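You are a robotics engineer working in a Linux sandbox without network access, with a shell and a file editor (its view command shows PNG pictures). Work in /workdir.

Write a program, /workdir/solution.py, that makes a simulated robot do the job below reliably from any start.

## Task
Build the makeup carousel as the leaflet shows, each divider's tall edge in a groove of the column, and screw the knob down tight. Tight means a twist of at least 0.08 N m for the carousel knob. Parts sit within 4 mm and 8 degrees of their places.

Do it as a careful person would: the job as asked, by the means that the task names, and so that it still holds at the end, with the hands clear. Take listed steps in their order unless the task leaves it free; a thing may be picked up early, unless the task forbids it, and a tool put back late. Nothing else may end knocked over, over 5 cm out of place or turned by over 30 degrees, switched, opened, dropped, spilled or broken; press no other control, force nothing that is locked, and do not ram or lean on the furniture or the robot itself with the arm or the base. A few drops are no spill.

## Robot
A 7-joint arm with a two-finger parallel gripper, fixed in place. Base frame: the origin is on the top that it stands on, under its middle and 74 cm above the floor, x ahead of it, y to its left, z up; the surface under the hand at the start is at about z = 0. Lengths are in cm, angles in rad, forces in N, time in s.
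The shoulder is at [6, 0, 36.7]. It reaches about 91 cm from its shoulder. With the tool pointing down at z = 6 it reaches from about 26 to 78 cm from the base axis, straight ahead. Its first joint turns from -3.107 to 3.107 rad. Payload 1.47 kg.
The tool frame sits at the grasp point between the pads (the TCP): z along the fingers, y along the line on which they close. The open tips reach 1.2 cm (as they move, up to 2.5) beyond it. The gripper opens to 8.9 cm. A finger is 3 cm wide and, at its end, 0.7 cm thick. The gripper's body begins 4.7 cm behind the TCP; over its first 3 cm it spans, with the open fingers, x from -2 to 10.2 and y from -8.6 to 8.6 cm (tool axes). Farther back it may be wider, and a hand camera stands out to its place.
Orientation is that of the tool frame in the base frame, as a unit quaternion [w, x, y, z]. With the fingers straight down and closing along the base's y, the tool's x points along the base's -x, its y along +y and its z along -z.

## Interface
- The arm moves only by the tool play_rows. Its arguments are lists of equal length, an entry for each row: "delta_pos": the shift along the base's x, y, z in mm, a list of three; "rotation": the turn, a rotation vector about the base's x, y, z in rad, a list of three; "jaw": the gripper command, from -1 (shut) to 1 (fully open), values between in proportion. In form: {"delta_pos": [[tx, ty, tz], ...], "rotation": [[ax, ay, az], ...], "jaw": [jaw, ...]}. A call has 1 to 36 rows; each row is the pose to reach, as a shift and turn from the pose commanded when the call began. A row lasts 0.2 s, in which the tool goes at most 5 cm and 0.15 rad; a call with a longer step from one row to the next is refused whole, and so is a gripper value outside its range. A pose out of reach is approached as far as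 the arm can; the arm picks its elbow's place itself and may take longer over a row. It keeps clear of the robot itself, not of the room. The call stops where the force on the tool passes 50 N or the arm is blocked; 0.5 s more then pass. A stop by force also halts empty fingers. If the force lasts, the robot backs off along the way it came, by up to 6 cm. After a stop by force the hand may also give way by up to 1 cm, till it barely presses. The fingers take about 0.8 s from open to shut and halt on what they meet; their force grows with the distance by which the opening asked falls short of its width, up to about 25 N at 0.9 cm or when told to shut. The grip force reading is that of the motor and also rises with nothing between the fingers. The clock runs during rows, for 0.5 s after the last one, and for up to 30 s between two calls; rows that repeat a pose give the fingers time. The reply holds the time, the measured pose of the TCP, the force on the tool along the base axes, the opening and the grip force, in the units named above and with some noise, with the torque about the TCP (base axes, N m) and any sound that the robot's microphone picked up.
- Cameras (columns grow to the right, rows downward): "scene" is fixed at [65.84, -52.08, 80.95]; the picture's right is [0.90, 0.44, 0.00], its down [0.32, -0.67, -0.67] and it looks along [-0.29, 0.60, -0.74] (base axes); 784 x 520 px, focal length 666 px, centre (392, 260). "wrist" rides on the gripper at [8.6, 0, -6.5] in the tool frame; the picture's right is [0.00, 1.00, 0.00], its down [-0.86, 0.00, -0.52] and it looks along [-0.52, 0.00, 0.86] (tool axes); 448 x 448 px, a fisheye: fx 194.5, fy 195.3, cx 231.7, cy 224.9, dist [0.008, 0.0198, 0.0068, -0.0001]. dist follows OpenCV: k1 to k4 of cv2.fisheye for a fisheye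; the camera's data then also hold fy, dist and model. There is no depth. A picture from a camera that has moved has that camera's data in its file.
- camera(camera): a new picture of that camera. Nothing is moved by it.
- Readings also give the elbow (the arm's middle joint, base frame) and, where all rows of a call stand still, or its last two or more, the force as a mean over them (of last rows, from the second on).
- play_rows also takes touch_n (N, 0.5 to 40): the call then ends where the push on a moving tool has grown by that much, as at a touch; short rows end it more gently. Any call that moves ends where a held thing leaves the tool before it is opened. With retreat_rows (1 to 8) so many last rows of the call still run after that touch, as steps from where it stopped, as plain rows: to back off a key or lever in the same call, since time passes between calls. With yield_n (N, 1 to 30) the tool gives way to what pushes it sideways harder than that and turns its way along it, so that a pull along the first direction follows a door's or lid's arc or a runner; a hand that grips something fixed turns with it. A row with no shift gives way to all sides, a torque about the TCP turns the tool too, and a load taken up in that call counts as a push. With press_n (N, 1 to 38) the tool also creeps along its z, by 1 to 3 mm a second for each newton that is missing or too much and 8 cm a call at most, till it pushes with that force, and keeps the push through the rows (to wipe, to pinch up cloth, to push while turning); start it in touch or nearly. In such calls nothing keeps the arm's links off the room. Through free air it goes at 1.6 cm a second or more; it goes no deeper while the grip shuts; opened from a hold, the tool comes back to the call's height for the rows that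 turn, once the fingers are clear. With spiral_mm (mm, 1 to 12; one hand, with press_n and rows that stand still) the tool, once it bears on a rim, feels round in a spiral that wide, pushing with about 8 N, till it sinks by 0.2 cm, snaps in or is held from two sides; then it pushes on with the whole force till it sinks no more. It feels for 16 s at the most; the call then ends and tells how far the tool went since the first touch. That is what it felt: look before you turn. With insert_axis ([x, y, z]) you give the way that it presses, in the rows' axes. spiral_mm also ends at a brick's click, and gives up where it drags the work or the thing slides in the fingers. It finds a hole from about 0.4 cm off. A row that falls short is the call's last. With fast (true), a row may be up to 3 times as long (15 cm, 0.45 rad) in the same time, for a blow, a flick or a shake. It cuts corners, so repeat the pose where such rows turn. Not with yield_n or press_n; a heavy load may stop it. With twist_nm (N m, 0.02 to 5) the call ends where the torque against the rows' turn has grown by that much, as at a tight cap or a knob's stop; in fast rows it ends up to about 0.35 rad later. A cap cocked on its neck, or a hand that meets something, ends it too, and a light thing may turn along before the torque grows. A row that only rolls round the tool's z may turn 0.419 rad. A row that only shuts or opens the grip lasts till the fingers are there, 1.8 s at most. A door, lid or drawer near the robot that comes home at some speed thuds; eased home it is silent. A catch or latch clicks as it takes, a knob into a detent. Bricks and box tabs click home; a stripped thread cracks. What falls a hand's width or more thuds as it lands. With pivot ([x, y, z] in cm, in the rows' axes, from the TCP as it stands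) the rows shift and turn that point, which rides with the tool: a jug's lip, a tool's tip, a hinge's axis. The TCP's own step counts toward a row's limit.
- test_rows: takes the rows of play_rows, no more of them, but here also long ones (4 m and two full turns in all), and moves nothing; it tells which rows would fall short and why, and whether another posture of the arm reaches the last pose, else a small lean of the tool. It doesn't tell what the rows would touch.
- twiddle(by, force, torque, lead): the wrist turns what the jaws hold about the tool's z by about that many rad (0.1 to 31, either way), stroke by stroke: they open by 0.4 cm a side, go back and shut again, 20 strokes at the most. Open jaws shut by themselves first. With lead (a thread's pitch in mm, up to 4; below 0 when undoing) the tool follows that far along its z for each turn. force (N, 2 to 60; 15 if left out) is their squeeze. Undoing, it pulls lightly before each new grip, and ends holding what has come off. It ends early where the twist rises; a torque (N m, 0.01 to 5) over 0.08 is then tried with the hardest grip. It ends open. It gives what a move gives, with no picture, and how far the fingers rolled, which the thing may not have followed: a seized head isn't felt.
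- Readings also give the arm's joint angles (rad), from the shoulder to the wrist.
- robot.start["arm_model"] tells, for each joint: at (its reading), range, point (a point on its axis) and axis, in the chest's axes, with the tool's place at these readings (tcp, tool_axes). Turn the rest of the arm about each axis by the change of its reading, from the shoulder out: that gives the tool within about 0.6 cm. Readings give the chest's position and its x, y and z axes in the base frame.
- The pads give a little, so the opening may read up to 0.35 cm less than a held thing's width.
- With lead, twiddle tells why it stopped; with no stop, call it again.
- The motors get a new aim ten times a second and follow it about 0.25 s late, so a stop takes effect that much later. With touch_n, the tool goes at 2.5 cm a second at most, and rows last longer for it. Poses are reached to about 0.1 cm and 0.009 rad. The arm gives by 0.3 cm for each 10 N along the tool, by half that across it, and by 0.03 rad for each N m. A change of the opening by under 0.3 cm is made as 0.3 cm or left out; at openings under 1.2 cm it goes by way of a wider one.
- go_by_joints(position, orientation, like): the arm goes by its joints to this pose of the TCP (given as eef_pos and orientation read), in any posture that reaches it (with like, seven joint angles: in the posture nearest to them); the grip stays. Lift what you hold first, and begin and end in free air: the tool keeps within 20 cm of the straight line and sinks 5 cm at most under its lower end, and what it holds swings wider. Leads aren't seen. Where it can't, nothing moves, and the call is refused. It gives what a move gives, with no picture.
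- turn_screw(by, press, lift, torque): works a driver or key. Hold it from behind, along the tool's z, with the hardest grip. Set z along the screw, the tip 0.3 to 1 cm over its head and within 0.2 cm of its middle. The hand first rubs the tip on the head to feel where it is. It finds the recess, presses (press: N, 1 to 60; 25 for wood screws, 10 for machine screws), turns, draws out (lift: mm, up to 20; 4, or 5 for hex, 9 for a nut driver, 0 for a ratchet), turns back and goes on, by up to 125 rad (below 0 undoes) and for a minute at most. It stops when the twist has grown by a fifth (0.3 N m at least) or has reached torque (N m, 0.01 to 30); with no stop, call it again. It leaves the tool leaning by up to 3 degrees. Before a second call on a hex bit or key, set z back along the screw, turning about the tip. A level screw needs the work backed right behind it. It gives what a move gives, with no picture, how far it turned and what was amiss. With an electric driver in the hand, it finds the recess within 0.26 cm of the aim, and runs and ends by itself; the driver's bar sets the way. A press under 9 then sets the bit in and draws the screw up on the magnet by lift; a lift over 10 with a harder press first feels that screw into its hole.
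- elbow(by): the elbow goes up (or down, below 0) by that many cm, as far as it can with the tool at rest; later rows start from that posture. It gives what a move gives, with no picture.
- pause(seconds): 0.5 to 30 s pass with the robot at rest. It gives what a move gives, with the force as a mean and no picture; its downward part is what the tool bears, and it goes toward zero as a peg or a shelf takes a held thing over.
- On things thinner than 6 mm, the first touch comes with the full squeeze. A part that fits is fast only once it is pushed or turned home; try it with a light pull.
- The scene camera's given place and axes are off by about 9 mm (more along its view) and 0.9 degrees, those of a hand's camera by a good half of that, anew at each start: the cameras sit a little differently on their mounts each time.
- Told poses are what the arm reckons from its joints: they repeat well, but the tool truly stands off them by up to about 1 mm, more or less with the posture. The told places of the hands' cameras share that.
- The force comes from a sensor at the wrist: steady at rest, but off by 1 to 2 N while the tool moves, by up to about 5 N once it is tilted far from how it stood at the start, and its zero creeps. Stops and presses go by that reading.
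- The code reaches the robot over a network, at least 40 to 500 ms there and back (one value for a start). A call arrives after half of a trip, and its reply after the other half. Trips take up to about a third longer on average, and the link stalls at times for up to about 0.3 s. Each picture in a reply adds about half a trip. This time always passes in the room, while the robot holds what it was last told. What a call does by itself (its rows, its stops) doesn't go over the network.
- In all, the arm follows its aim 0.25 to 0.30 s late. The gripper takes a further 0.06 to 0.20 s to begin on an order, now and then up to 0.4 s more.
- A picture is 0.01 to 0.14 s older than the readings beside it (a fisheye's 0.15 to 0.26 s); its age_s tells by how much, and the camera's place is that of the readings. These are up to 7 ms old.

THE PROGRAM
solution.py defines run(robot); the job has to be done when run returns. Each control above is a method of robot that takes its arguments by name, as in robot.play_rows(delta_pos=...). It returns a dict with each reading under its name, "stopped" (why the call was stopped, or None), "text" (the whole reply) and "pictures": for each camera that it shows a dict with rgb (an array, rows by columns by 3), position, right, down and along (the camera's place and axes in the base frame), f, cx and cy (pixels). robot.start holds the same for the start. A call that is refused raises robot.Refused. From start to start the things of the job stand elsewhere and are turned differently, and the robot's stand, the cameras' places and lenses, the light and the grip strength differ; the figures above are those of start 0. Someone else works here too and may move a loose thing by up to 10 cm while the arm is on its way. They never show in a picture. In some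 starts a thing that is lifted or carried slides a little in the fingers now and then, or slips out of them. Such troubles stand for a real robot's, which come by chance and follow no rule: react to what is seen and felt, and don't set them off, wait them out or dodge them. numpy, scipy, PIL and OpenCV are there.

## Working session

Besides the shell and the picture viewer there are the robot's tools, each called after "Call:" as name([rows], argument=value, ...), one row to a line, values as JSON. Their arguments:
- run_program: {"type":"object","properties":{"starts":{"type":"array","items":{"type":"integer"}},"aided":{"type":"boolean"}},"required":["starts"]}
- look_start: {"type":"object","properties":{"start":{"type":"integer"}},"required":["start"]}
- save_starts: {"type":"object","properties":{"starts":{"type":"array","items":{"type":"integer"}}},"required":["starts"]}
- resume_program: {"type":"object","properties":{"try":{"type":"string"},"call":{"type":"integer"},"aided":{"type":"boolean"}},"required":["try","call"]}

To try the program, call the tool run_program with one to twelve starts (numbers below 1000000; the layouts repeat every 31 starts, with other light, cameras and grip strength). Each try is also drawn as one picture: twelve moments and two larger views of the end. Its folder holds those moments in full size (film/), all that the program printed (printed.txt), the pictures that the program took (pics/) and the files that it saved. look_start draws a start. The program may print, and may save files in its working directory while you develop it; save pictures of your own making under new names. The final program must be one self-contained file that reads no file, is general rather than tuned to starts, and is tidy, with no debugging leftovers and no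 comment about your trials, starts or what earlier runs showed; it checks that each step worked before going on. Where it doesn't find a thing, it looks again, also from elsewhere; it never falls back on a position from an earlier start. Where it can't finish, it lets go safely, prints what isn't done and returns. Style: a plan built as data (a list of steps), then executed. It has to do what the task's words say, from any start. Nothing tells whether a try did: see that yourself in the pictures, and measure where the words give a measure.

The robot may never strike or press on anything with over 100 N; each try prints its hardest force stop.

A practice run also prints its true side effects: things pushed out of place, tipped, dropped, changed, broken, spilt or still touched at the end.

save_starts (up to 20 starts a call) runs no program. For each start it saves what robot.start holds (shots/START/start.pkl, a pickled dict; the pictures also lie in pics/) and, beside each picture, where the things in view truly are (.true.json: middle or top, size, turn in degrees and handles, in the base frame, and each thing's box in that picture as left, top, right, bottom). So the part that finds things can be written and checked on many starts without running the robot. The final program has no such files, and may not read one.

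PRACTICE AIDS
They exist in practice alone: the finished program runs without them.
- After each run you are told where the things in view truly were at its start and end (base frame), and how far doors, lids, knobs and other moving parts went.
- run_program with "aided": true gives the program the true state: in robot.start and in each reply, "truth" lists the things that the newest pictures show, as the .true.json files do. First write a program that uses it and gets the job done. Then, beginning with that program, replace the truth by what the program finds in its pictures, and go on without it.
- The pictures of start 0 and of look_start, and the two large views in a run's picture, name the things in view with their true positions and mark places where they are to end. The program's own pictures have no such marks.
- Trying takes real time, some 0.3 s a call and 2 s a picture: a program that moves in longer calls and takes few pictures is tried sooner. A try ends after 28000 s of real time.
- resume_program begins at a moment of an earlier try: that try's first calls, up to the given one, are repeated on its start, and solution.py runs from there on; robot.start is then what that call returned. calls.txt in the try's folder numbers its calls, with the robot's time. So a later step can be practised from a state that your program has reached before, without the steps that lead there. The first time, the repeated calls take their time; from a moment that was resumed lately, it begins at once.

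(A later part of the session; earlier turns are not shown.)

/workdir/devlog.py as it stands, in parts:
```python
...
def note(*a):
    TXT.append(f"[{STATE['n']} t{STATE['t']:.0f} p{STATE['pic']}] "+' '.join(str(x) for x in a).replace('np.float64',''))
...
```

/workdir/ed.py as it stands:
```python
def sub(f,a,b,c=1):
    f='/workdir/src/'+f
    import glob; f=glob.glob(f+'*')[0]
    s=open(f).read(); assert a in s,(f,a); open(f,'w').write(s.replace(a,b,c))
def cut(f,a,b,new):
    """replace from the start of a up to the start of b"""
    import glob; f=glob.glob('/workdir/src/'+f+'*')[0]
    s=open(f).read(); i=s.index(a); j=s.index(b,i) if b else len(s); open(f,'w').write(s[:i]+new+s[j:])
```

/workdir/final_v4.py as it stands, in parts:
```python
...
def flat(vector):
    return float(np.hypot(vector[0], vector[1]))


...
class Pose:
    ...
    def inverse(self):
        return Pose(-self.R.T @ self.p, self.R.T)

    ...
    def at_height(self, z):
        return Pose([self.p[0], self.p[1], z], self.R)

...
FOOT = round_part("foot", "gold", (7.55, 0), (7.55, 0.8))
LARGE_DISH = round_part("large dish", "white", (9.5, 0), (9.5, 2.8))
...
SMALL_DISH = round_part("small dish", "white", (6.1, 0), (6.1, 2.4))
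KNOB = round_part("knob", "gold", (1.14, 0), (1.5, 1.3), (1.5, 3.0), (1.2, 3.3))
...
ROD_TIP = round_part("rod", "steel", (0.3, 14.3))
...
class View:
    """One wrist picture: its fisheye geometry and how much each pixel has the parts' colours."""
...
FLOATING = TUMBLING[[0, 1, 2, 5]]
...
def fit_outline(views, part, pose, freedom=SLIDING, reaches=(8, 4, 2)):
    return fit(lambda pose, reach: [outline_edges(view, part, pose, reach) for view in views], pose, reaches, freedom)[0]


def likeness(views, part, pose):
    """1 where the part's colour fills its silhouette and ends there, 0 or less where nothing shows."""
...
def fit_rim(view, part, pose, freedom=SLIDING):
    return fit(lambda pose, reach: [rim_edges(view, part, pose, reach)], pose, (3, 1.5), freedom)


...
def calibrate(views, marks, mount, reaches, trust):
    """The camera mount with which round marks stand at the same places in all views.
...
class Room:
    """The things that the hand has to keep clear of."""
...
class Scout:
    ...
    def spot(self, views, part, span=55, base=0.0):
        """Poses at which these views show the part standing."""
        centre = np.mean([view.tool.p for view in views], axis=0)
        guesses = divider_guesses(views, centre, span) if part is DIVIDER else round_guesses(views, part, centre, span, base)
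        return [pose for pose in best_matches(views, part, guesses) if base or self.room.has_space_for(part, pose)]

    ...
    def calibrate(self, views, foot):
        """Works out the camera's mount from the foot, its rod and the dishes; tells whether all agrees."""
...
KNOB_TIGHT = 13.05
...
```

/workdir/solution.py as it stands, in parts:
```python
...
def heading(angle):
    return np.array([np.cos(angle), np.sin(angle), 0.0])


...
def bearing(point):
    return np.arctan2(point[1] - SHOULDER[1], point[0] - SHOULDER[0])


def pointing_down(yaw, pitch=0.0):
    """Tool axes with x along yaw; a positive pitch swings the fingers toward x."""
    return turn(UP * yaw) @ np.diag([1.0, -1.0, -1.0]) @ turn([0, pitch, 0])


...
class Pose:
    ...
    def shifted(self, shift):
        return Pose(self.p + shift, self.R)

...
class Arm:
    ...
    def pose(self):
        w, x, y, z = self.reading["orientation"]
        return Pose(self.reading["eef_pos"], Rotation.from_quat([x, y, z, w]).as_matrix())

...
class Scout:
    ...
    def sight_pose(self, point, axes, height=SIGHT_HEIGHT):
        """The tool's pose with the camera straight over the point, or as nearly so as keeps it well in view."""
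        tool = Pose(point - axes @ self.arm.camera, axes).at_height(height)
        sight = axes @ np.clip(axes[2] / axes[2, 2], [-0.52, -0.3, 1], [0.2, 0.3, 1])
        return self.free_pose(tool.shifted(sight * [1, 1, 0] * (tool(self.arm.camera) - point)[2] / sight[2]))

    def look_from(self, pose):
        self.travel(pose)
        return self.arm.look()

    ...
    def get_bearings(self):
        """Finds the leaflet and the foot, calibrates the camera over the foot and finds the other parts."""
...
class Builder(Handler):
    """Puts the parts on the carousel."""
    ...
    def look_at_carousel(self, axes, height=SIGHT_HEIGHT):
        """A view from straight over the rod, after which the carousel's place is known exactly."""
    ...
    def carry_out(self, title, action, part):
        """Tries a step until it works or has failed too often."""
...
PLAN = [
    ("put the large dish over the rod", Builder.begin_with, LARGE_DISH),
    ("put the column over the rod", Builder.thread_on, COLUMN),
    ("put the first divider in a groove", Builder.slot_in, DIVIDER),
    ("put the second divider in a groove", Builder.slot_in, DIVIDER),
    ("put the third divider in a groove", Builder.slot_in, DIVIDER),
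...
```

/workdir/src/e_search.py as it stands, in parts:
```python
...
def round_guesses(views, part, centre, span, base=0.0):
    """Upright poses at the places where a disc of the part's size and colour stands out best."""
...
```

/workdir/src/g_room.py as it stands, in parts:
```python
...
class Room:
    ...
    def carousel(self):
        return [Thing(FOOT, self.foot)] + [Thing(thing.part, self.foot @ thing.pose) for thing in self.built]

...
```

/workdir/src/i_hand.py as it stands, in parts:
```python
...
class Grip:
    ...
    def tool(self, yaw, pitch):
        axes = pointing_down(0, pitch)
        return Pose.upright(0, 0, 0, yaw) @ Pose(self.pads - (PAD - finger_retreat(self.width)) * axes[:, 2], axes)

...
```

```bash
cd /workdir && sed -n 1500,1905p solution.py
```

```text
            away = LARGE_DISH.radius + (SEATS[LARGE_DISH] + LARGE_DISH.height) * np.tan(LEANING) + 0.3
            plate = Thing(DIVIDER, Pose(room.foot.p + away * outward + 0.04 * UP - axes @ (DIVIDER.middle * [1, 0, 0]), axes))
            tool = plate.pose @ self.held.pose.inverse()
            tools = [tool.shifted(out * outward + rise * UP) for out, rise in ((0, 0), (0, 6), (3, 0), (3, 6), (3, 12))]
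            if abs(twist_of(tool)) > 2.5 or tool(hand)[:, 2].min() < 0.2 or not all(map(room.suits_arm, tools)):
                continue
            space = min(room.clearance(plate.corners + 3 * outward, [FOOT]), *(room.clearance(each(hand)) for each in tools))
            wrist = room.clearance(wrist_of(tool)[None])
            cost = abs(abs(twist_of(tool)) - 1.2) + 0.1 * flat(tool.p - self.arm.aim.p)
            cost += self.random.uniform(0, 0.5 * self.misses)
            if space > 0.3 and wrist > 7:
                options.append((cost - min(space, 2) - 0.3 * min(wrist, 14), plate))
        for _, plate in sorted(options, key=lambda option: option[0])[:12]:
            grasp = self.choose_grasp(plate)
            if grasp and grasp.final:
                return plate.pose
        return None

    def lean_on_dish(self, pose):
        """Stands the held divider against the large dish: on its own it would topple as the fingers open."""
        arm, tool = self.arm, pose @ self.held.pose.inverse()
        outward = unit((pose(DIVIDER.middle) - self.room.foot.p) * [1, 1, 0])
        self.travel(tool.shifted(3 * outward + 3 * UP))
        arm.feel(-4.5 * UP, 2.5, 0.15)
        if self.grasp.grip.width < 1:
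            arm.press(12)       # brings its whole lower edge down, should it have turned in the fingers
        clear = arm.pose.p[2] + 0.3
        arm.move(arm.aim.shifted(1.5 * UP))
        arm.move(arm.aim.at_height(clear))
        arm.feel(-3 * outward, 2.5, 0.2)
        arm.feel(-0.6 * UP, 2, 0.08)
        self.check_grip()
        return pose

    def rest_on_table(self, pitch, upright):
        arm = self.arm
        self.travel(self.free_spot(pitch).shifted(3 * UP))
        self.check_grip()
        arm.feel(-4.5 * UP, 2.5, 0.15)
        self.check_grip()
        pose = arm.pose @ self.held.pose
        return Pose.upright(*pose.p[:2], 0, pose.yaw) if upright else rested(self.held.part, pose)

    def put_down(self):
        """Rests the held part, upright if the grasp allows it, to be taken anew."""
        part, pitch = self.held.part, putting_pitch(self.grasp)
        pitch = self.grasp.pitch if pitch is None else pitch
        upright = abs(pitch - self.grasp.pitch) < 1
        spot = self.leaning_spot() if upright and part is DIVIDER else None
        self.room.add(Thing(part, self.rest_on_table(pitch, upright) if spot is None else self.lean_on_dish(spot)))
        self.release()

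    def release(self):
        """Opens the fingers and draws them up, clear of the part."""
        arm, self.held = self.arm, None
        arm.open_to(self.grasp.grip.opening)
        arm.move(arm.aim.shifted(4 * way_out(arm.aim)), 1.6)
        arm.move(self.lifted(arm.aim))


# ---------------------------------------------------------------- building

KNOB_TIGHT = 13.05
LEAD, TIGHTENING = 1.25, 0.15               # of the thread, in mm and N m
ROD_WIDTH = 0.78
COLUMN_TOP = SEATS[COLUMN] + COLUMN.height
HOLE_TOP = {LARGE_DISH: 0.4, SMALL_DISH: 0.8}
GROOVE_BOTTOM = 0.88                        # from the rod's axis
GROOVE_PECKS = [(1.3, 0)] * 3 + [(1.6, beside) for beside in (0, 0.08, -0.08, 0.16, -0.16)]
ROD_PECKS = np.vstack([circle(radius, 0, count)[0] for radius, count in ((0, 1), (0.18, 6), (0.36, 10))])


class Builder(Handler):
    """Puts the parts on the carousel."""

    def built(self, part):
        return [thing for thing in self.room.built if thing.part is part]

    # -- seeing

    def see_carousel(self, view):
        """Updates the carousel's place from the disc that looks widest from above; tells whether it is there."""
        room = self.room
        disc = max((thing for thing in room.carousel() if thing.part.radius > 5),
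                   key=lambda thing: thing.part.radius / (view.camera.p[2] - thing.corners[:, 2].max()))
        view = view.without([view.tool(self.held.corners)] if self.held else [])
        pose = fit_outline([view], disc.part, disc.pose)
        pose, share = fit_rim(view, disc.part, pose, FLOATING[:3] if room.built else SLIDING)
        if share < 0.55 or likeness([view], disc.part, pose) < 0.2 or abs(pose.p[2] - disc.pose.p[2]) > 0.7:
            return False
        room.foot = Pose(pose.p * [1, 1, 0])
        if self.built(COLUMN) and not self.built(SMALL_DISH):
            column = self.built(COLUMN)[0]
            pose, share = fit_column(view, room.foot @ column.pose)
            if share < 0.6:
                return False
            room.foot = Pose(pose.p * [1, 1, 0])
            spin = Pose.upright(0, 0, 0, pose.yaw - column.pose.yaw)
            for thing in room.built:
                thing.pose = spin @ thing.pose
        return True

    def find_carousel(self):
        """Looks for the carousel anew, by its widest disc."""
        room = self.room
        disc = room.carousel()[min(len(room.built), 1)]
        for station in [room.foot.p, *self.stations()]:
            views = self.survey(station, 36)
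            views = [view.without([view.tool(self.held.corners)] if self.held else []) for view in views]
            for pose in self.spot(views, disc.part, 30, disc.pose.p[2]):
                room.foot = Pose(pose.p * [1, 1, 0])
                return
        raise Trouble("the carousel was not found")

    def look_at_carousel(self, axes, height=SIGHT_HEIGHT):
        """A view from straight over the rod, after which the carousel's place is known exactly."""
        for _ in range(3):
            view = self.look_from(self.sight_pose(self.room.foot.p, axes, height))
            before = self.room.foot.p
            if not self.see_carousel(view):
                self.find_carousel()
            elif flat(self.room.foot.p - before) < 0.5:
                return view
        raise Trouble("the carousel does not look as it should")

    def see_held(self, view):
        """Updates the place of the held round part in the hand."""
        self.check_grip()
        part, held = self.held.part, self.held.pose
        if part in HOLE_TOP:
            hole = held([0, 0, HOLE_TOP[part]])
            ray = find_hole(view, view.tool(hole))
            if ray is None:
                raise Trouble(f"the hole of the {part.name} is not to be seen")
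            eye, ray = view.tool.inverse()(view.camera.p), ray @ view.tool.R
            self.held.pose = held.shifted(eye + ray * (hole[1] - eye[1]) / ray[1] - hole)
        else:
            pose, share = fit_held(view, part, view.tool @ held)
            risen = pose.p[2] - (view.tool @ self.grasp.tool.inverse()).p[2]
            if share > 0.82 and risen < 0.25 and 0.3 < np.linalg.norm(pose.p - view.tool(held.p)) < 2.8:
                self.held.pose = view.tool.inverse() @ pose

    def see_tip(self, view, height=None):
        """Updates the held divider's place from its lower corner, whose height may be known; tells by how much."""
        self.check_grip()
        pose, eye = view.tool @ self.held.pose, view.camera.p
        ray = find_tip(view, pose)
        if ray is None:
            raise Trouble("the divider's corner is not to be seen")
        if height is None and (pose.p - eye) @ pose.R[:, 0] < 3:
            height = pose.p[2] - 2.5    # a slide can't be seen from right over the edge, so a long one is assumed
        elif height is None:
            height = min(eye[2] + ray[2] * ((pose.p - eye) @ pose.R[:, 0]) / (ray @ pose.R[:, 0]), pose.p[2])
        corner = eye + ray * (height - eye[2]) / ray[2]
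        self.held.pose = Pose(view.tool.inverse()(corner), self.held.pose.R)
        return np.linalg.norm(corner - pose.p)

    def confirm(self, thing):
        """Looks whether a part just let go sits in its place."""
        room, part = self.room, thing.part
        pose = room.foot @ thing.pose
        yaws = [self.arm.aim.yaw] if part.radius else pose.yaw + np.array([1, -1]) * np.pi / 2
        yaw = min(yaws, key=lambda yaw: abs(wrap(yaw - bearing(pose.p))))
        self.arm.open_to(8.9)
        above = Pose(pose(part.middle), pointing_down(yaw)).at_height(pose.p[2] + part.height + 7)
        view = self.look_from(self.free_pose(above))
        return is_seated(view, part, pose)

    def leave(self, thing):
        """Lets go of a part on the carousel and enters it as built if it is seen to sit in its place."""
        self.release()
        if not self.confirm(thing):
            self.room.add(self.search(thing.part, self.room.foot.p))
            raise Trouble(f"the {thing.part.name} does not sit in its place")
        self.room.built.append(thing)

    # -- putting parts on

    def choose_seat(self, yaws, offset=0.0):
        """Of the given directions of the held part on the carousel, the one that suits the arm best."""
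        def score(yaw):
            seat = Pose.upright(*self.room.foot.p[:2], SEATS[self.held.part], yaw) @ Pose([offset, 0, 0])
            tools = [seat.at_height(z) @ self.held.pose.inverse() for z in (seat.p[2], 8, CARRY_HEIGHT) if z >= seat.p[2]]
            room = min(self.room.clearance(tool(hand), [FOOT]) for tool in tools)
            twist = abs(twist_of(tools[0]))
            return min(room, 4) - 0.3 * twist - 10 * (twist > MAX_TWIST) - 10 * max(abs(overreach(tool)) for tool in tools)

        hand = hand_points(self.grasp.grip.opening)
        return max(yaws, key=score)

    def holding_at(self, point, yaw):
        """The tool's pose with the held part upright at that point."""
        return Pose.upright(*point, yaw) @ self.held.pose.inverse()

    def lower(self, seat, margin):
        """Lowers the held part along its guide to the seat, easing off sideways loads and pushing harder if it sticks."""
        arm, hanging = self.arm, self.arm.force
        for force in (5, 7, 9, 12, 15):
            if not arm.feel(-UP * (self.held_height() - seat + margin), force) or self.held_height() < seat + 0.25:
                break
            arm.play([arm.aim])
            arm.play([arm.aim.shifted((arm.force - hanging) * [0.03, 0.03, 0])])

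    def is_caught(self):
        """Whether the rod keeps the held part from moving sideways."""
        arm, start = self.arm, self.arm.aim
        caught = [arm.feel(start.p + 0.4 * side * start.R[:, 1] - arm.aim.p, 2.5, 0.05) for side in (1, -1)]
        arm.move(start)
        return all(caught)

    def find_rod(self, yaw):
        """Pecks about over the rod's tip until the held part's hole takes it."""
        arm, part = self.arm, self.held.part
        for index, peck in enumerate(ROD_PECKS):
            if index % 6 == 0:
                self.see_held(arm.look())
            over = self.room.foot.p + peck + UP * (ROD_TIP.height + 0.8)
            arm.settle(self.held.pose.p, over, self.holding_at(over, yaw).R)
            arm.feel(-UP * 2.1, 3.5, 0.12)
            self.check_grip()
            if self.is_caught() if part is KNOB else self.held_height() < ROD_TIP.height - 0.8:
                return
        raise Trouble(f"the {part.name} does not go onto the rod")

    def thread_on(self, part):
        """Puts a round part over the rod and lowers it onto its seat."""
        arm, room = self.arm, self.room
        self.take(part)
        turns = np.add.outer(GROOVES, [0, -0.3, 0.3]).ravel() if part is COLUMN else np.arange(0, 2 * np.pi, 0.2)
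        yaw = self.choose_seat(bearing(room.foot.p) + np.pi + turns)
        self.see_held(self.look_at_carousel(self.holding_at(room.foot.p, yaw).R))
        if part is LARGE_DISH and self.space_for_dish(room.foot) < 0.3:
            raise Trouble("there is no room round the foot")
        self.travel(self.holding_at(room.foot.p + UP * CARRY_HEIGHT, yaw))
        with contextlib.suppress(Slipped):      # it may have slid into its place
            self.find_rod(yaw)
            if part in HOLE_TOP:
                self.lower(SEATS[part], 0.4)
            else:
                arm.press(10 if part is COLUMN else 6)
            if self.held_height() > SEATS[part] + 0.8:
                raise Trouble(f"the {part.name} did not go down to its seat")
        self.leave(Thing(part, Pose.upright(0, 0, SEATS[part], yaw)))

    def find_groove(self, groove):
        """Brings the held divider's lower corner into the groove that lies at that angle round the column."""
        arm, column = self.arm, self.built(COLUMN)[0]

        def above(out, beside=0.0):
            yaw = column.pose.yaw + groove
            return self.holding_at(Pose.upright(*self.room.foot.p, yaw)([out, beside, COLUMN_TOP + 1.5]), yaw)

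        self.look_at_carousel(above(0).R)
        touched = None
        for out, beside in GROOVE_PECKS:
            self.travel(above(4.0))
            view = arm.look()
            slide = self.see_tip(view, None if touched is None else COLUMN_TOP + view.tool.p[2] - touched)
            if not self.see_carousel(view):
                raise Trouble("the carousel is no longer where it was")
            arm.move(above(4.0))
            gauging = touched is None and slide > 0.7    # then the corner's height is first felt beside the groove
            entry = above(1.2, 0.9) if gauging else above(out, beside)
            arm.settle(self.held.pose.p, entry(self.held.pose.p), entry.R, 0.2 if gauging else 0.025)
            blocked = arm.feel(-UP * (3.2 + slide * gauging), 3.5, 0.15)
            self.check_grip()
            if not blocked and not gauging:
                return
            touched = arm.pose.p[2] if blocked else None
        raise Trouble("the divider does not go into the groove")

    def slot_in(self, part):
        """Slides a divider down a free groove of the column, tall edge first."""
        arm, column = self.arm, self.built(COLUMN)[0]
        self.take(part)
        free = [angle for angle in GROOVES
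                if all(abs(wrap(column.pose.yaw + angle - thing.pose.yaw)) > 1 for thing in self.built(DIVIDER))]
        groove = self.choose_seat(column.pose.yaw + np.array(free), GROOVE_BOTTOM) - column.pose.yaw
        self.find_groove(groove)
        seat = Pose.upright(0, 0, SEATS[part], column.pose.yaw + groove) @ Pose([GROOVE_BOTTOM, 0, 0])
        with contextlib.suppress(Slipped):      # it may have slid into its place
            self.lower(SEATS[LARGE_DISH] + LARGE_DISH.height + 1.0, 0)
            arm.feel(-1.3 * seat.R[:, 0], 2, 0.05)
            self.lower(SEATS[part], 1.2)
            if self.held_height() > SEATS[part] + 1.2:
                raise Trouble("the divider did not go down to its seat")
        self.leave(Thing(part, seat))

    def screw_down(self, part):
        """Turns the knob until it stops with the twist asked for, and looks whether it has gone down."""
        arm, room, knob = self.arm, self.room, self.built(part)[0]
        axes = pointing_down(bearing(room.foot.p))
        self.look_at_carousel(axes, 22)
        arm.open_to(5.4)
        self.travel(Pose(room.foot.p + UP * (SEATS[part] + 3.6), axes))
        if self.misses:
            arm.twiddle(by=-4, force=15, lead=-LEAD)
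        stopped = any(arm.twiddle(by=20, force=15, torque=TIGHTENING, lead=LEAD) for _ in range(4))
        arm.open_to(5.4)
        arm.move(arm.aim.shifted(5 * UP), 1.2)
        if not (self.confirm(Thing(part, knob.pose.at_height(KNOB_TIGHT))) and stopped):
            raise Trouble("the knob is not tight")

    def stand_back(self, part):
        """Takes the hand well clear, and looks whether the part on top of the carousel is still there."""
        view = self.look_at_carousel(pointing_down(bearing(self.room.foot.p)), 32)
        if likeness([view], part, self.room.foot.at_height(KNOB_TIGHT)) < 0.2:
            raise Trouble(f"the {part.name} is not to be seen on the carousel")

    # -- making room

    def space_for_dish(self, foot):
        rims = np.vstack([circle(radius, height)[0] for radius in (8.3, LARGE_DISH.radius) for height in (2, 4.6, 9)])
        return self.room.clearance(foot(rims), [FOOT] + [thing for thing in self.room.loose if thing.part is LARGE_DISH])

    def shift_foot(self):
        """Takes the foot by its rod and sets it just far enough aside for the large dish to go down round it."""
        arm, room = self.arm, self.room

        def score(shift):
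            halfway, end = (self.space_for_dish(room.foot.shifted(share * shift)) for share in (0.5, 1))
            return min(end, 3) + 10 * min(halfway + 1.5, 0) - 0.25 * flat(shift)

        shift = max((far * heading(angle) for far in range(2, 13) for angle in ALL_ROUND), key=score)
        hand = hand_points(3) + [0, 0, -10.5]
        axes = max((pointing_down(bearing(room.foot.p) + twist) for twist in (0, 1, -1, 2, -2)),
                   key=lambda axes: min(room.clearance(Pose(room.foot.p, axes)(hand), [FOOT]), 3))
        arm.open_to(3)
        self.look_at_carousel(axes)
        self.travel(Pose(room.foot.p + 10.5 * UP, axes))
        arm.open_to(0)
        with contextlib.suppress(Slipped):
            if abs(arm.width - ROD_WIDTH) < 0.25:
                arm.move(arm.aim.shifted(0.6 * UP), 0.3)
                arm.feel(shift, 5)
                arm.feel(-UP, 3, 0.1)
        room.foot = Pose(arm.pose.p * [1, 1, 0])
        arm.open_to(3)
        self.look_at_carousel(axes)

    def make_room(self):
        """Sees to it that the large dish will go down round the foot, and that the knob can be taken after that."""
        room = self.room
        cramped = self.space_for_dish(room.foot) < 0.8
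        if self.held is not None and (cramped or self.held.part is KNOB):
            self.put_down()
        if cramped:
            self.shift_foot()
        for knob in [thing for thing in room.loose if thing.part is KNOB and self.held is None]:
            if flat(knob.middle - room.foot.p) < 16 and room.fixture_gaps(knob.middle[None] + 3 * UP) < 9:
                if self.pick_up(knob):
                    self.put_down()

    def begin_with(self, part):
        self.make_room()
        self.thread_on(part)

    # -- when things go wrong

    def recover(self, trouble):
        """Gets the hand clear; looks for a part that has fallen, and has one that keeps failing taken anew."""
        arm = self.arm
        self.misses += 1
        if self.held is None:
            arm.open_to(arm.width + 1.5)
            arm.move(self.lifted(arm.aim), 2)
            if self.misses % 2 == 0:
                self.look_at_carousel(pointing_down(bearing(self.room.foot.p)), 22)
        elif isinstance(trouble, Slipped):
            lost = Thing(self.held.part, arm.pose @ self.held.pose)
            self.release()
            self.room.add(self.search(lost.part, lost.middle))
        else:
            arm.move(self.lifted(arm.aim), 1.5)
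            self.grasp.final &= self.held.part.colour != "gold" and self.misses % 3 > 0

    def carry_out(self, title, action, part):
        """Tries a step until it works or has failed too often."""
        self.misses, trouble = 0, None
        while True:
            try:
                if trouble:
                    self.recover(trouble)
                return action(self, part)
            except (Trouble, self.arm.robot.Refused, ValueError) as latest:     # the last from a fit that breaks down
                print(f"{title}: {latest}")
                trouble = latest
                if self.misses >= 12:
                    raise

    def give_up(self):
        """Puts down what is held, if need be right where the hand is, and gets the hand clear."""
        arm = self.arm
        with contextlib.suppress(Trouble, arm.robot.Refused):
            if self.held is not None:
                self.put_down()
        with contextlib.suppress(Trouble, arm.robot.Refused):
            if self.held is not None:
                arm.feel(-UP * arm.pose.p[2], 3)
                self.release()
            arm.move(self.lifted(arm.aim), 2)


PLAN = [
    ("put the large dish over the rod", Builder.begin_with, LARGE_DISH),
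    ("put the column over the rod", Builder.thread_on, COLUMN),
```

```bash
cd /workdir && cat > t50.py <<'E'
import sys,glob,json,cv2,numpy as np
import final_v4 as S
from final_v4 import *
CAM=Pose([8.671,-0.082,-6.421],np.array([(0,1,0),(-.85602,0,-.51696),(-.51696,0,.85602)]).T)
def load(run,n,mount=np.zeros(6),width=8.9):
    f=f'runs/{run}/pics/{n:03d}_wrist'; j=json.load(open(f+'.json')); j['rgb']=cv2.imread(f+'.png')[...,::-1]
    told=Pose(j['position'],np.c_[j['right'],j['down'],j['along']])
    return View(j,told@CAM.inverse(),width,mount)
def numbers(run): return [int(f.split('/')[-1][:3]) for f in sorted(glob.glob(f'runs/{run}/pics/*_wrist.png'))]
class Fake(Builder):
    def __init__(s): s.room=Room(); s.held=None
def mount_of(run):
    N=numbers(run)[1:]; b=Fake()
    for k in (0,8):
        V=[load(run,n) for n in N[k:k+8]]; views,mid,close=V[:3],V[3:5],V[5:]
        foot=b.spot(views,FOOT)[0]
        marks=[(FOOT,foot)]+[(p,q) for p in (LARGE_DISH,SMALL_DISH) for q in b.spot(views,p)[:1]]
        seen=views+mid
        m,(foot,*_),_=calibrate(seen,[(*x,seen) for x in marks],np.zeros(6),(14,8,4,2,1.5),0.3)
        m,(foot,_),share=calibrate(seen+close,[(FOOT,foot,mid+close),(ROD_TIP,foot,close)],m,(3,2,1.5),1.0)
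        if share>.7 and min(likeness([v],FOOT,foot) for v in close)>.6: return m,foot
if __name__=='__main__':
  for run in sorted(r.split('/')[-1] for r in glob.glob('runs/050_*')+glob.glob('runs/046_*')):
    m,foot=mount_of(run); N=numbers(run)
    last=[N[-1]]+([390] if run=='050_start517' else [])
    for n in last:
        v=load(run,n,m); P=foot.at_height(1.8)
        p=fit_outline([v],LARGE_DISH,P); p,share=fit_rim(v,LARGE_DISH,p,FLOATING[:3])
        print(run,n,'share %.2f like %.2f dz %.2f dxy %.2f'%(share,likeness([v],LARGE_DISH,p),p.p[2]-1.8,flat(p.p-P.p)),'knob like %.2f'%likeness([v],KNOB,foot.at_height(KNOB_TIGHT)),flush=True)
E
python t50.py
```

```text
046_start404 347 share 1.00 like 0.87 dz 0.16 dxy 0.09 knob like 0.79
046_start405 357 share 1.00 like 0.88 dz 0.08 dxy 0.08 knob like 0.79
046_start407 637 share 1.00 like 0.87 dz 0.13 dxy 0.11 knob like 0.80
046_start409 598 share 1.00 like 0.85 dz 0.20 dxy 0.07 knob like 0.80
046_start412 370 share 1.00 like 0.86 dz 0.29 dxy 0.09 knob like 0.75
046_start413 333 share 1.00 like 0.78 dz 0.09 dxy 0.06 knob like 0.72
046_start415 353 share 1.00 like 0.87 dz 0.05 dxy 0.05 knob like 0.79
046_start418 324 share 1.00 like 0.88 dz 0.29 dxy 0.16 knob like 0.75
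046_start421 395 share 1.00 like 0.84 dz 0.06 dxy 0.10 knob like 0.80
046_start422 356 share 1.00 like 0.88 dz 0.09 dxy 0.02 knob like 0.79
046_start426 529 share 1.00 like 0.86 dz 0.18 dxy 0.05 knob like 0.79
046_start427 345 share 1.00 like 0.86 dz 0.26 dxy 0.10 knob like 0.76
050_start501 327 share 1.00 like 0.82 dz 0.14 dxy 0.05 knob like 0.81
050_start503 408 share 1.00 like 0.91 dz 0.16 dxy 0.09 knob like 0.62
050_start506 335 share 1.00 like 0.87 dz 0.08 dxy 0.34 knob like 0.74
050_start508 406 share 0.40 like 0.46 dz 0.12 dxy 0.94 knob like -0.08
050_start511 339 share 0.99 like 0.88 dz 0.29 dxy 0.11 knob like 0.77
050_start514 334 share 1.00 like 0.87 dz 0.27 dxy 0.11 knob like 0.75
050_start517 431 share 0.67 like 0.61 dz -0.67 dxy 0.43 knob like 0.73
050_start517 390 share 0.68 like 0.56 dz -0.85 dxy 0.48 knob like 0.71
050_start519 391 share 1.00 like 0.85 dz 0.20 dxy 0.11 knob like 0.76
050_start522 404 share 1.00 like 0.85 dz 0.12 dxy 0.35 knob like 0.80
050_start524 358 share 1.00 like 0.85 dz 0.21 dxy 0.10 knob like 0.81
050_start526 367 share 1.00 like 0.88 dz 0.19 dxy 0.01 knob like 0.79
050_start529 363 share 1.00 like 0.78 dz 0.14 dxy 0.08 knob like 0.78
```

```bash
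cd /workdir && cat > t51.py <<'E'
from t50 import *
run='050_start517'; m,foot=mount_of(run); b=Fake(); print(foot.p)
for G in [(393,396,399),(402,405,409),(412,415,418),(421,424,427)]:
    V=[load(run,n,m) for n in G]; c=np.mean([v.tool.p for v in V],0)
    for part,base in ((LARGE_DISH,1.8),(SMALL_DISH,12.2),(KNOB,13.05)):
        g=round_guesses(V,part,c,30,base)
        f=[fit_outline(V,part,x) for x in g]
        print(G,part.name,[(np.round(x.p[:2]-foot.p[:2],1).tolist(),round(float(likeness(V,part,x)),2)) for x in f])
E
python t51.py
```

```text
[ 52.65384566 -17.34464516   0.        ]
(393, 396, 399) large dish [([-0.0, -4.0], 0.4), ([-3.7, 1.5], 0.36), ([3.0, 1.7], 0.36), ([0.1, -0.3], 0.42)]
(393, 396, 399) small dish [([0.1, -0.1], 0.55)]
(393, 396, 399) knob [([-0.0, -0.0], 0.73)]
(402, 405, 409) large dish [([-0.2, -0.3], 0.42), ([-3.4, -3.8], 0.28), ([2.1, -8.4], 0.29)]
(402, 405, 409) small dish [([-0.0, -0.3], 0.58), ([-5.2, 1.5], 0.29), ([-8.8, 32.9], 0.23)]
(402, 405, 409) knob [([-0.1, -0.1], 0.73), ([-16.2, 43.1], 0.62)]
(412, 415, 418) large dish [([-16.9, 42.8], 0.26), ([-9.7, 42.9], 0.23), ([11.7, 42.7], 0.29)]
(412, 415, 418) small dish [([8.8, 38.8], 0.3), ([-16.8, 35.3], 0.23), ([-20.2, 50.4], 0.19), ([-0.2, -0.5], 0.79), ([-11.8, 37.4], 0.25)]
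(412, 415, 418) knob [([-16.4, 42.7], 0.57), ([-19.8, 42.8], 0.57), ([-15.2, 55.2], 0.08), ([0.5, 10.6], 0.14), ([6.3, 51.5], 0.18), ([-5.3, 11.2], 0.15)]
(421, 424, 427) large dish [([0.1, -0.3], 0.51)]
(421, 424, 427) small dish [([0.1, -0.1], 0.61), ([-43.8, 15.6], 0.63), ([-6.5, -3.9], 0.24)]
(421, 424, 427) knob [([0.1, -0.1], 0.74), ([8.9, 1.8], 0.15)]
```

```bash
cd /workdir && python - <<'E'
from ed import *
sub('j_','''        """Looks for the carousel anew, by its widest disc."""
        room = self.room
        disc = room.carousel()[min(len(room.built), 1)]
''','''        """Looks for the carousel anew, by its topmost disc; a match near its last place comes first."""
        room = self.room
        disc = [thing for thing in room.carousel() if thing.part.radius > 5][-1]
''')
import glob
s=open(glob.glob('src/j_*')[0]).read(); i=s.index('def find_carousel'); print(s[i:i+900]); i=s.index('def stand_back'); print(s[i:i+600])
E
cat x5.py; cat x3.py; cat build.py
```

```text
def find_carousel(self):
        """Looks for the carousel anew, by its topmost disc; a match near its last place comes first."""
        room = self.room
        disc = [thing for thing in room.carousel() if thing.part.radius > 5][-1]
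        for station in [room.foot.p, *self.stations()]:
            views = self.survey(station, 36)
            views = [view.without([view.tool(self.held.corners)] if self.held else []) for view in views]
            for pose in self.spot(views, disc.part, 30, disc.pose.p[2]):
                room.foot = Pose(pose.p * [1, 1, 0])
                return
        raise Trouble("the carousel was not found")

    def look_at_carousel(self, axes, height=SIGHT_HEIGHT):
        """A view from straight over the rod, after which the carousel's place is known exactly."""
        for _ in range(3):
            view = self.look_from(self.sight_pose(self.room.foot.p, a
def stand_back(self, part):
        """Takes the hand well clear, and looks whether the part on top of the carousel is still there."""
        view = self.look_at_carousel(pointing_down(bearing(self.room.foot.p)), 32)
        note("back", likeness([view], part, self.room.foot.at_height(KNOB_TIGHT)))  #dev
        if likeness([view], part, self.room.foot.at_height(KNOB_TIGHT)) < 0.2:
            raise Trouble(f"the {part.name} is not to be seen on the carousel")

    # -- making room

    def space_for_dish(self, foot):
        rims = np.vstack([circle(radius, height)[0] for radius in (8.3, LAR
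exec(open('/workdir/x3.py').read())
def run(robot):
    """practice harness: pretends that the foot is crowded"""
    B=Builder(robot)
    try:
        B.get_bearings()
        r=B.room; a=max(ALL_ROUND,key=lambda a:r.clearance((r.foot.p-14*heading(a)+3*UP)[None],[FOOT]))
        ghost=Thing(BLOCK,Pose.upright(*(r.foot.p+7.7*heading(a))[:2],0.6,a)); r.block.append(ghost)
        print('space',round(B.space_for_dish(r.foot),2),np.round(r.foot.p,1))
        B.carry_out(*PLAN[0])
        print('space',round(B.space_for_dish(r.foot),2),np.round(r.foot.p,1))
    except (Trouble,robot.Refused) as e: print('GAVE UP',e)
def _truth(part,near):
    for n,k,r in devlog.LOG[::-1][:1]:
        T=[t for t in r.get('truth',[]) if part.name.split()[-1] in t['name'] and part.name.split()[0] in t['name']]
        if T: return min(T,key=lambda t:np.linalg.norm(t['centre']-near))
def _wrap(name):
    old=getattr(Builder,name)
    def f(self,view,*a):
        try: return old(self,view,*a)
        finally:
            if self.held:
                exp=self.arm.pose(self.held.middle); t=_truth(self.held.part,exp)
                if t: note('   TRUE-EST',self.held.part.name,np.round((t['centre']-exp)@self.arm.pose.R,2),'tilt',t['tilt'])
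    setattr(Builder,name,f)
_wrap('see_held'); _wrap('see_tip')
_search=Builder.search
def search(self,part,near):
    th=None
    try:
        th=_search(self,part,near); return th
    finally:
        for n,k,r in devlog.LOG[::-1][:40]:
            T=[t for t in r.get('truth',[]) if part.name.split()[-1] in t['name'] and part.name.split()[0] in t['name']]
            if T: note('RESTING',part.name,[(t['centre'],t['tilt'],t['foot_top_z']) for t in T],'EST',th and (np.round(th.middle,2),np.round(th.pose.R[2],2))); break
Builder.search=search
import glob,sys,re
src='\n'.join(open(f).read().rstrip('\n')+'\n' for f in sorted(glob.glob('/workdir/src/*.py')))
if 'final' in sys.argv:
    src='\n'.join(l for l in src.split('\n') if not l.endswith('#dev'))
else:
    src+='\n\nimport sys; sys.path.insert(0,"/workdir")\nfrom devlog import note, wrap_run\nimport devlog\n'
    if len(sys.argv)>1: src+=open(sys.argv[1]).read()
    src+='\nrun=wrap_run(run)\n'
open('/workdir/solution.py','w').write(src); compile(src,'solution.py','exec'); print(src.count('\n'),'lines')
```

```bash
cd /workdir && python - <<'E'
from ed import *
sub('j_','''            for pose in self.spot(views, disc.part, 30, disc.pose.p[2]):
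                room.foot = Pose(pose.p * [1, 1, 0])
                return
''','''            poses = self.spot(views, disc.part, 30, disc.pose.p[2])
            note("carousel", disc.part.name, [np.round(pose.p, 1) for pose in poses])  #dev
            if poses:
                room.foot = min(poses, key=lambda pose: flat(pose.p - room.foot.p) > 20).at_height(0)
                room.foot = Pose(room.foot.p)
                return
''')
sub('j_','''                room.foot = min(poses, key=lambda pose: flat(pose.p - room.foot.p) > 20).at_height(0)
                room.foot = Pose(room.foot.p)
''','''                room.foot = Pose(min(poses, key=lambda pose: flat(pose.p - room.foot.p) > 20).p * [1, 1, 0])
''')
sub('j_','''        view = self.look_at_carousel(pointing_down(bearing(self.room.foot.p)), 32)
        note("back", likeness([view], part, self.room.foot.at_height(KNOB_TIGHT)))  #dev
        if likeness([view], part, self.room.foot.at_height(KNOB_TIGHT)) < 0.2:
''','''        place = self.room.foot.at_height(KNOB_TIGHT)
        view = self.look_from(self.sight_pose(place.p * [1, 1, 0], pointing_down(bearing(place.p)), 32))
        note("back", likeness([view], part, place))  #dev
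        if likeness([view], part, place) < 0.2:
''')
E
cat > x6.py <<'E'
exec(open('/workdir/x3.py').read())
def run(robot):
    """practice harness: the carousel's believed place is put wrong before some looks"""
    B=Builder(robot); rng=np.random.default_rng(int(abs(robot.start['eef_pos'][0])*100))
    look=Builder.look_at_carousel; pending=[False]
    def spoil():
        true=B.room.foot.p.copy(); B.room.foot=B.room.foot.shifted(rng.uniform(4,9)*heading(rng.uniform(0,6.3)))
        note('SPOIL',np.round(true,1),np.round(B.room.foot.p,1))
    def f(self,*a):
        if pending[0]: pending[0]=False; spoil()
        return look(self,*a)
    Builder.look_at_carousel=f
    B.get_bearings()
    for i,step in enumerate(PLAN):
        if i in (1,3,5,6,7): pending[0]=True
        if i==8: spoil()
        B.carry_out(*step)
    print('DONE')
E
python build.py x6.py
```

```text
1994 lines
```

Call:
run_program(starts=[517,503,508,524,501,511], aided=true)

```text
start 517: the program ran to its end; ended at 1088 s after 495 calls; force stops 0; side effects: none; picture: runs/051_start517/film.png
truly, at the start (base frame, cm): carousel foot middle [52.6, -17.3, 7.1], turned 74.0 degrees; large carousel dish middle [28.3, -10.7, 1.4], turned 156.0 degrees; grooved column middle [43.0, 11.5, 5.0], turned -143.0 degrees; carousel divider middle [72.5, -7.9, 5.4], turned -111.0 degrees; carousel divider middle [77.2, -9.7, 5.4], turned -111.0 degrees; carousel divider middle [81.8, -11.5, 5.4], turned -111.0 degrees; small carousel dish middle [77.2, 6.2, 1.2], turned -62.0 degrees; carousel knob middle [57.9, 7.3, 1.7], turned -45.0 degrees
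truly, at the end (base frame, cm): large carousel dish middle [52.5, -17.3, 3.2], turned 152.0 degrees; carousel divider middle [47.4, -17.6, 7.0], turned -175.0 degrees; carousel divider middle [54.7, -12.6, 7.0], turned 64.0 degrees; carousel divider middle [55.2, -21.5, 7.0], turned -58.0 degrees; small carousel dish middle [52.5, -17.3, 13.4], turned -91.0 degrees; carousel knob middle [52.5, -17.2, 14.7], turned -35.0 degrees; slotted block middle [73.5, -8.3, 1.1], turned -21.0 degrees
put the column over the rod: it slipped out of the fingers
screw the knob down tight: the knob is not tight
screw the knob down tight: the knob is not tight
take the hand clear: the knob is not to be seen on the carousel
take the hand clear: the knob is not to be seen on the carousel
DONE

start 503: the program ran to its end; ended at 1268 s after 543 calls; force stops 0; side effects: none; picture: runs/051_start503/film.png
truly, at the start (base frame, cm): carousel foot middle [31.3, -19.5, 7.1], turned -158.0 degrees; large carousel dish middle [38.5, 10.4, 1.4], turned 129.0 degrees; grooved column middle [33.9, 29.3, 5.0], turned -139.0 degrees; carousel divider middle [48.1, -5.3, 5.4], turned -149.0 degrees; carousel divider middle [50.7, -9.6, 5.4], turned -149.0 degrees; carousel divider middle [53.3, -13.9, 5.4], turned -149.0 degrees; small carousel dish middle [75.6, -8.8, 1.2], turned 150.0 degrees; carousel knob middle [57.2, -27.6, 1.7], turned -72.0 degrees; slotted block middle [50.7, -9.6, 1.1], turned -59.0 degrees
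truly, at the end (base frame, cm): large carousel dish middle [31.3, -19.4, 3.2], turned 110.0 degrees; carousel divider middle [29.5, -24.1, 7.0], turned -110.0 degrees; carousel divider middle [36.1, -18.4, 7.0], turned 11.0 degrees; small carousel dish middle [31.2, -19.4, 13.4], turned 118.0 degrees; carousel knob middle [31.2, -19.4, 14.7], turned -64.0 degrees; slotted block middle [50.7, -9.6, 1.1], turned -59.0 degrees
screw the knob down tight: the carousel does not look as it should
screw the knob down tight: the carousel does not look as it should
take the hand clear: the knob is not to be seen on the carousel
take the hand clear: the knob is not to be seen on the carousel
take the hand clear: the knob is not to be seen on the carousel
take the hand clear: the knob is not to be seen on the carousel
take the hand clear: the knob is not to be seen on the carousel
take the hand clear: the knob is not to be seen on the carousel
take the hand clear: the knob is not to be seen on the carousel
take the hand clear: the knob is not to be seen on the carousel
take the hand clear: the knob is not to be seen on the carousel
take the hand clear: the knob is not to be seen on the carousel
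DONE

start 508: the program ran to its end; ended at 961 s after 414 calls; force stops 0; side effects: none; picture: runs/051_start508/film.png
truly, at the start (base frame, cm): carousel foot middle [40.3, 2.4, 7.1], turned 140.0 degrees; large carousel dish middle [24.6, 24.4, 1.4], turned 164.0 degrees; grooved column middle [49.8, 10.6, 5.0], turned 7.0 degrees; carousel divider middle [42.5, -15.6, 5.4], turned -106.0 degrees; carousel divider middle [47.4, -17.0, 5.4], turned -106.0 degrees; carousel divider middle [52.2, -18.3, 5.4], turned -106.0 degrees; small carousel dish middle [58.4, -6.5, 1.2], turned -146.0 degrees; carousel knob middle [43.7, 18.6, 1.7], turned -107.0 degrees; slotted block middle [47.4, -17.0, 1.1], turned -16.0 degrees
truly, at the end (base frame, cm): large carousel dish middle [40.3, 2.5, 3.2], turned 54.0 degrees; carousel divider middle [35.5, 0.9, 7.0], turned -161.0 degrees; carousel divider middle [43.9, -1.0, 7.0], turned -44.0 degrees; small carousel dish middle [40.2, 2.5, 13.4], turned -121.0 degrees; carousel knob middle [40.3, 2.4, 14.7], turned 152.0 degrees; slotted block middle [47.6, -17.0, 1.1], turned -15.0 degrees; leaflet middle [55.9, 28.5, 13.3], turned -44.0 degrees
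take the hand clear: the knob is not to be seen on the carousel
take the hand clear: the knob is not to be seen on the carousel
DONE

start 524: the program ran to its end; ended at 894 s after 406 calls; force stops 0; side effects: none; picture: runs/051_start524/film.png
truly, at the start (base frame, cm): carousel foot middle [27.6, 53.2, 7.1], turned 70.0 degrees; large carousel dish middle [21.6, 75.9, 1.4], turned 90.0 degrees; grooved column middle [42.2, 61.0, 5.0], turned 12.0 degrees; carousel divider middle [22.6, 36.6, 5.4], turned -166.0 degrees; carousel divider middle [23.8, 31.8, 5.4], turned -166.0 degrees; carousel divider middle [25.0, 26.9, 5.4], turned -166.0 degrees; small carousel dish middle [40.8, 20.9, 1.2], turned -167.0 degrees; carousel knob middle [12.6, 61.7, 1.7], turned -33.0 degrees; slotted block middle [23.8, 31.8, 1.1], turned -76.0 degrees
truly, at the end (base frame, cm): large carousel dish middle [27.7, 53.1, 3.2], turned -141.0 degrees; carousel divider middle [25.9, 57.9, 7.0], turned 111.0 degrees; carousel divider middle [24.4, 49.4, 7.0], turned -130.0 degrees; small carousel dish middle [27.7, 53.2, 13.4], turned -128.0 degrees; carousel knob middle [27.7, 53.2, 14.7], turned -81.0 degrees; slotted block middle [23.8, 31.8, 1.1], turned -76.0 degrees; leaflet middle [61.5, 53.2, 13.3], turned -90.0 degrees
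take the hand clear: the knob is not to be seen on the carousel
take the hand clear: the knob is not to be seen on the carousel
take the hand clear: the knob is not to be seen on the carousel
take the hand clear: the knob is not to be seen on the carousel
DONE

start 501: the program ran to its end; ended at 916 s after 392 calls; force stops 0; side effects: none; picture: runs/051_start501/film.png
truly, at the start (base frame, cm): carousel foot middle [33.7, -32.6, 7.1], turned -128.0 degrees; large carousel dish middle [27.9, -6.0, 1.4], turned 126.0 degrees; grooved column middle [50.4, -3.6, 5.0], turned 68.0 degrees; carousel divider middle [16.5, -39.8, 5.4], turned 164.0 degrees; carousel divider middle [15.2, -44.6, 5.4], turned 164.0 degrees; carousel divider middle [13.8, -49.4, 5.4], turned 164.0 degrees; small carousel dish middle [42.6, -57.1, 1.2], turned 10.0 degrees; carousel knob middle [46.5, -18.0, 1.7], turned 84.0 degrees; leaflet middle [64.1, -35.0, 13.3], turned -89.0 degrees
truly, at the end (base frame, cm): large carousel dish middle [33.7, -32.6, 3.2], turned 88.0 degrees; carousel divider middle [31.6, -27.9, 7.0], turned 113.0 degrees; carousel divider middle [30.8, -36.6, 7.0], turned -126.0 degrees; carousel divider middle [38.7, -32.8, 7.0], turned -4.0 degrees; small carousel dish middle [33.7, -32.5, 13.4], turned 22.0 degrees; carousel knob middle [33.7, -32.6, 14.7], turned 104.0 degrees; slotted block middle [15.2, -44.6, 1.1], turned -106.0 degrees; leaflet middle [64.1, -35.0, 13.3], turned -89.0 degrees
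take the hand clear: the knob is not to be seen on the carousel
take the hand clear: the knob is not to be seen on the carousel
take the hand clear: the carousel does not look as it should
DONE

start 511: the program ran to its end; ended at 1016 s after 452 calls; force stops 0; side effects: none; picture: runs/051_start511/film.png
truly, at the start (base frame, cm): carousel foot middle [50.5, 4.3, 7.1], turned 161.0 degrees; large carousel dish middle [26.4, 14.9, 1.4], turned 121.0 degrees; grooved column middle [46.8, 21.7, 5.0], turned -57.0 degrees; carousel divider middle [54.8, -19.9, 5.4], turned -124.0 degrees; carousel divider middle [59.0, -22.7, 5.4], turned -124.0 degrees; carousel divider middle [63.2, -25.4, 5.4], turned -124.0 degrees; small carousel dish middle [69.9, -6.5, 1.2], turned -133.0 degrees; carousel knob middle [35.7, -21.8, 1.7], turned 173.0 degrees; slotted block middle [59.0, -22.7, 1.1], turned -34.0 degrees; leaflet middle [63.0, 29.0, 13.3], turned -44.0 degrees
truly, at the end (base frame, cm): large carousel dish middle [50.5, 4.3, 3.2], turned 103.0 degrees; grooved column middle [50.4, 4.2, 7.2], turned -42.0 degrees; carousel divider middle [45.6, 5.4, 7.0], turned 165.0 degrees; carousel divider middle [51.9, -0.6, 7.0], turned -74.0 degrees; carousel divider middle [53.8, 8.0, 7.0], turned 47.0 degrees; small carousel dish middle [50.5, 4.3, 13.4], turned -139.0 degrees; carousel knob middle [50.5, 4.3, 14.7], turned 142.0 degrees; leaflet middle [63.0, 29.0, 13.3], turned -44.0 degrees; slotted block middle [59.0, -22.6, 1.1], turned -34.0 degrees
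put the small dish over the rod: it slipped out of the fingers
screw the knob down tight: the knob is not tight
take the hand clear: the knob is not to be seen on the carousel
take the hand clear: the knob is not to be seen on the carousel
DONE
```

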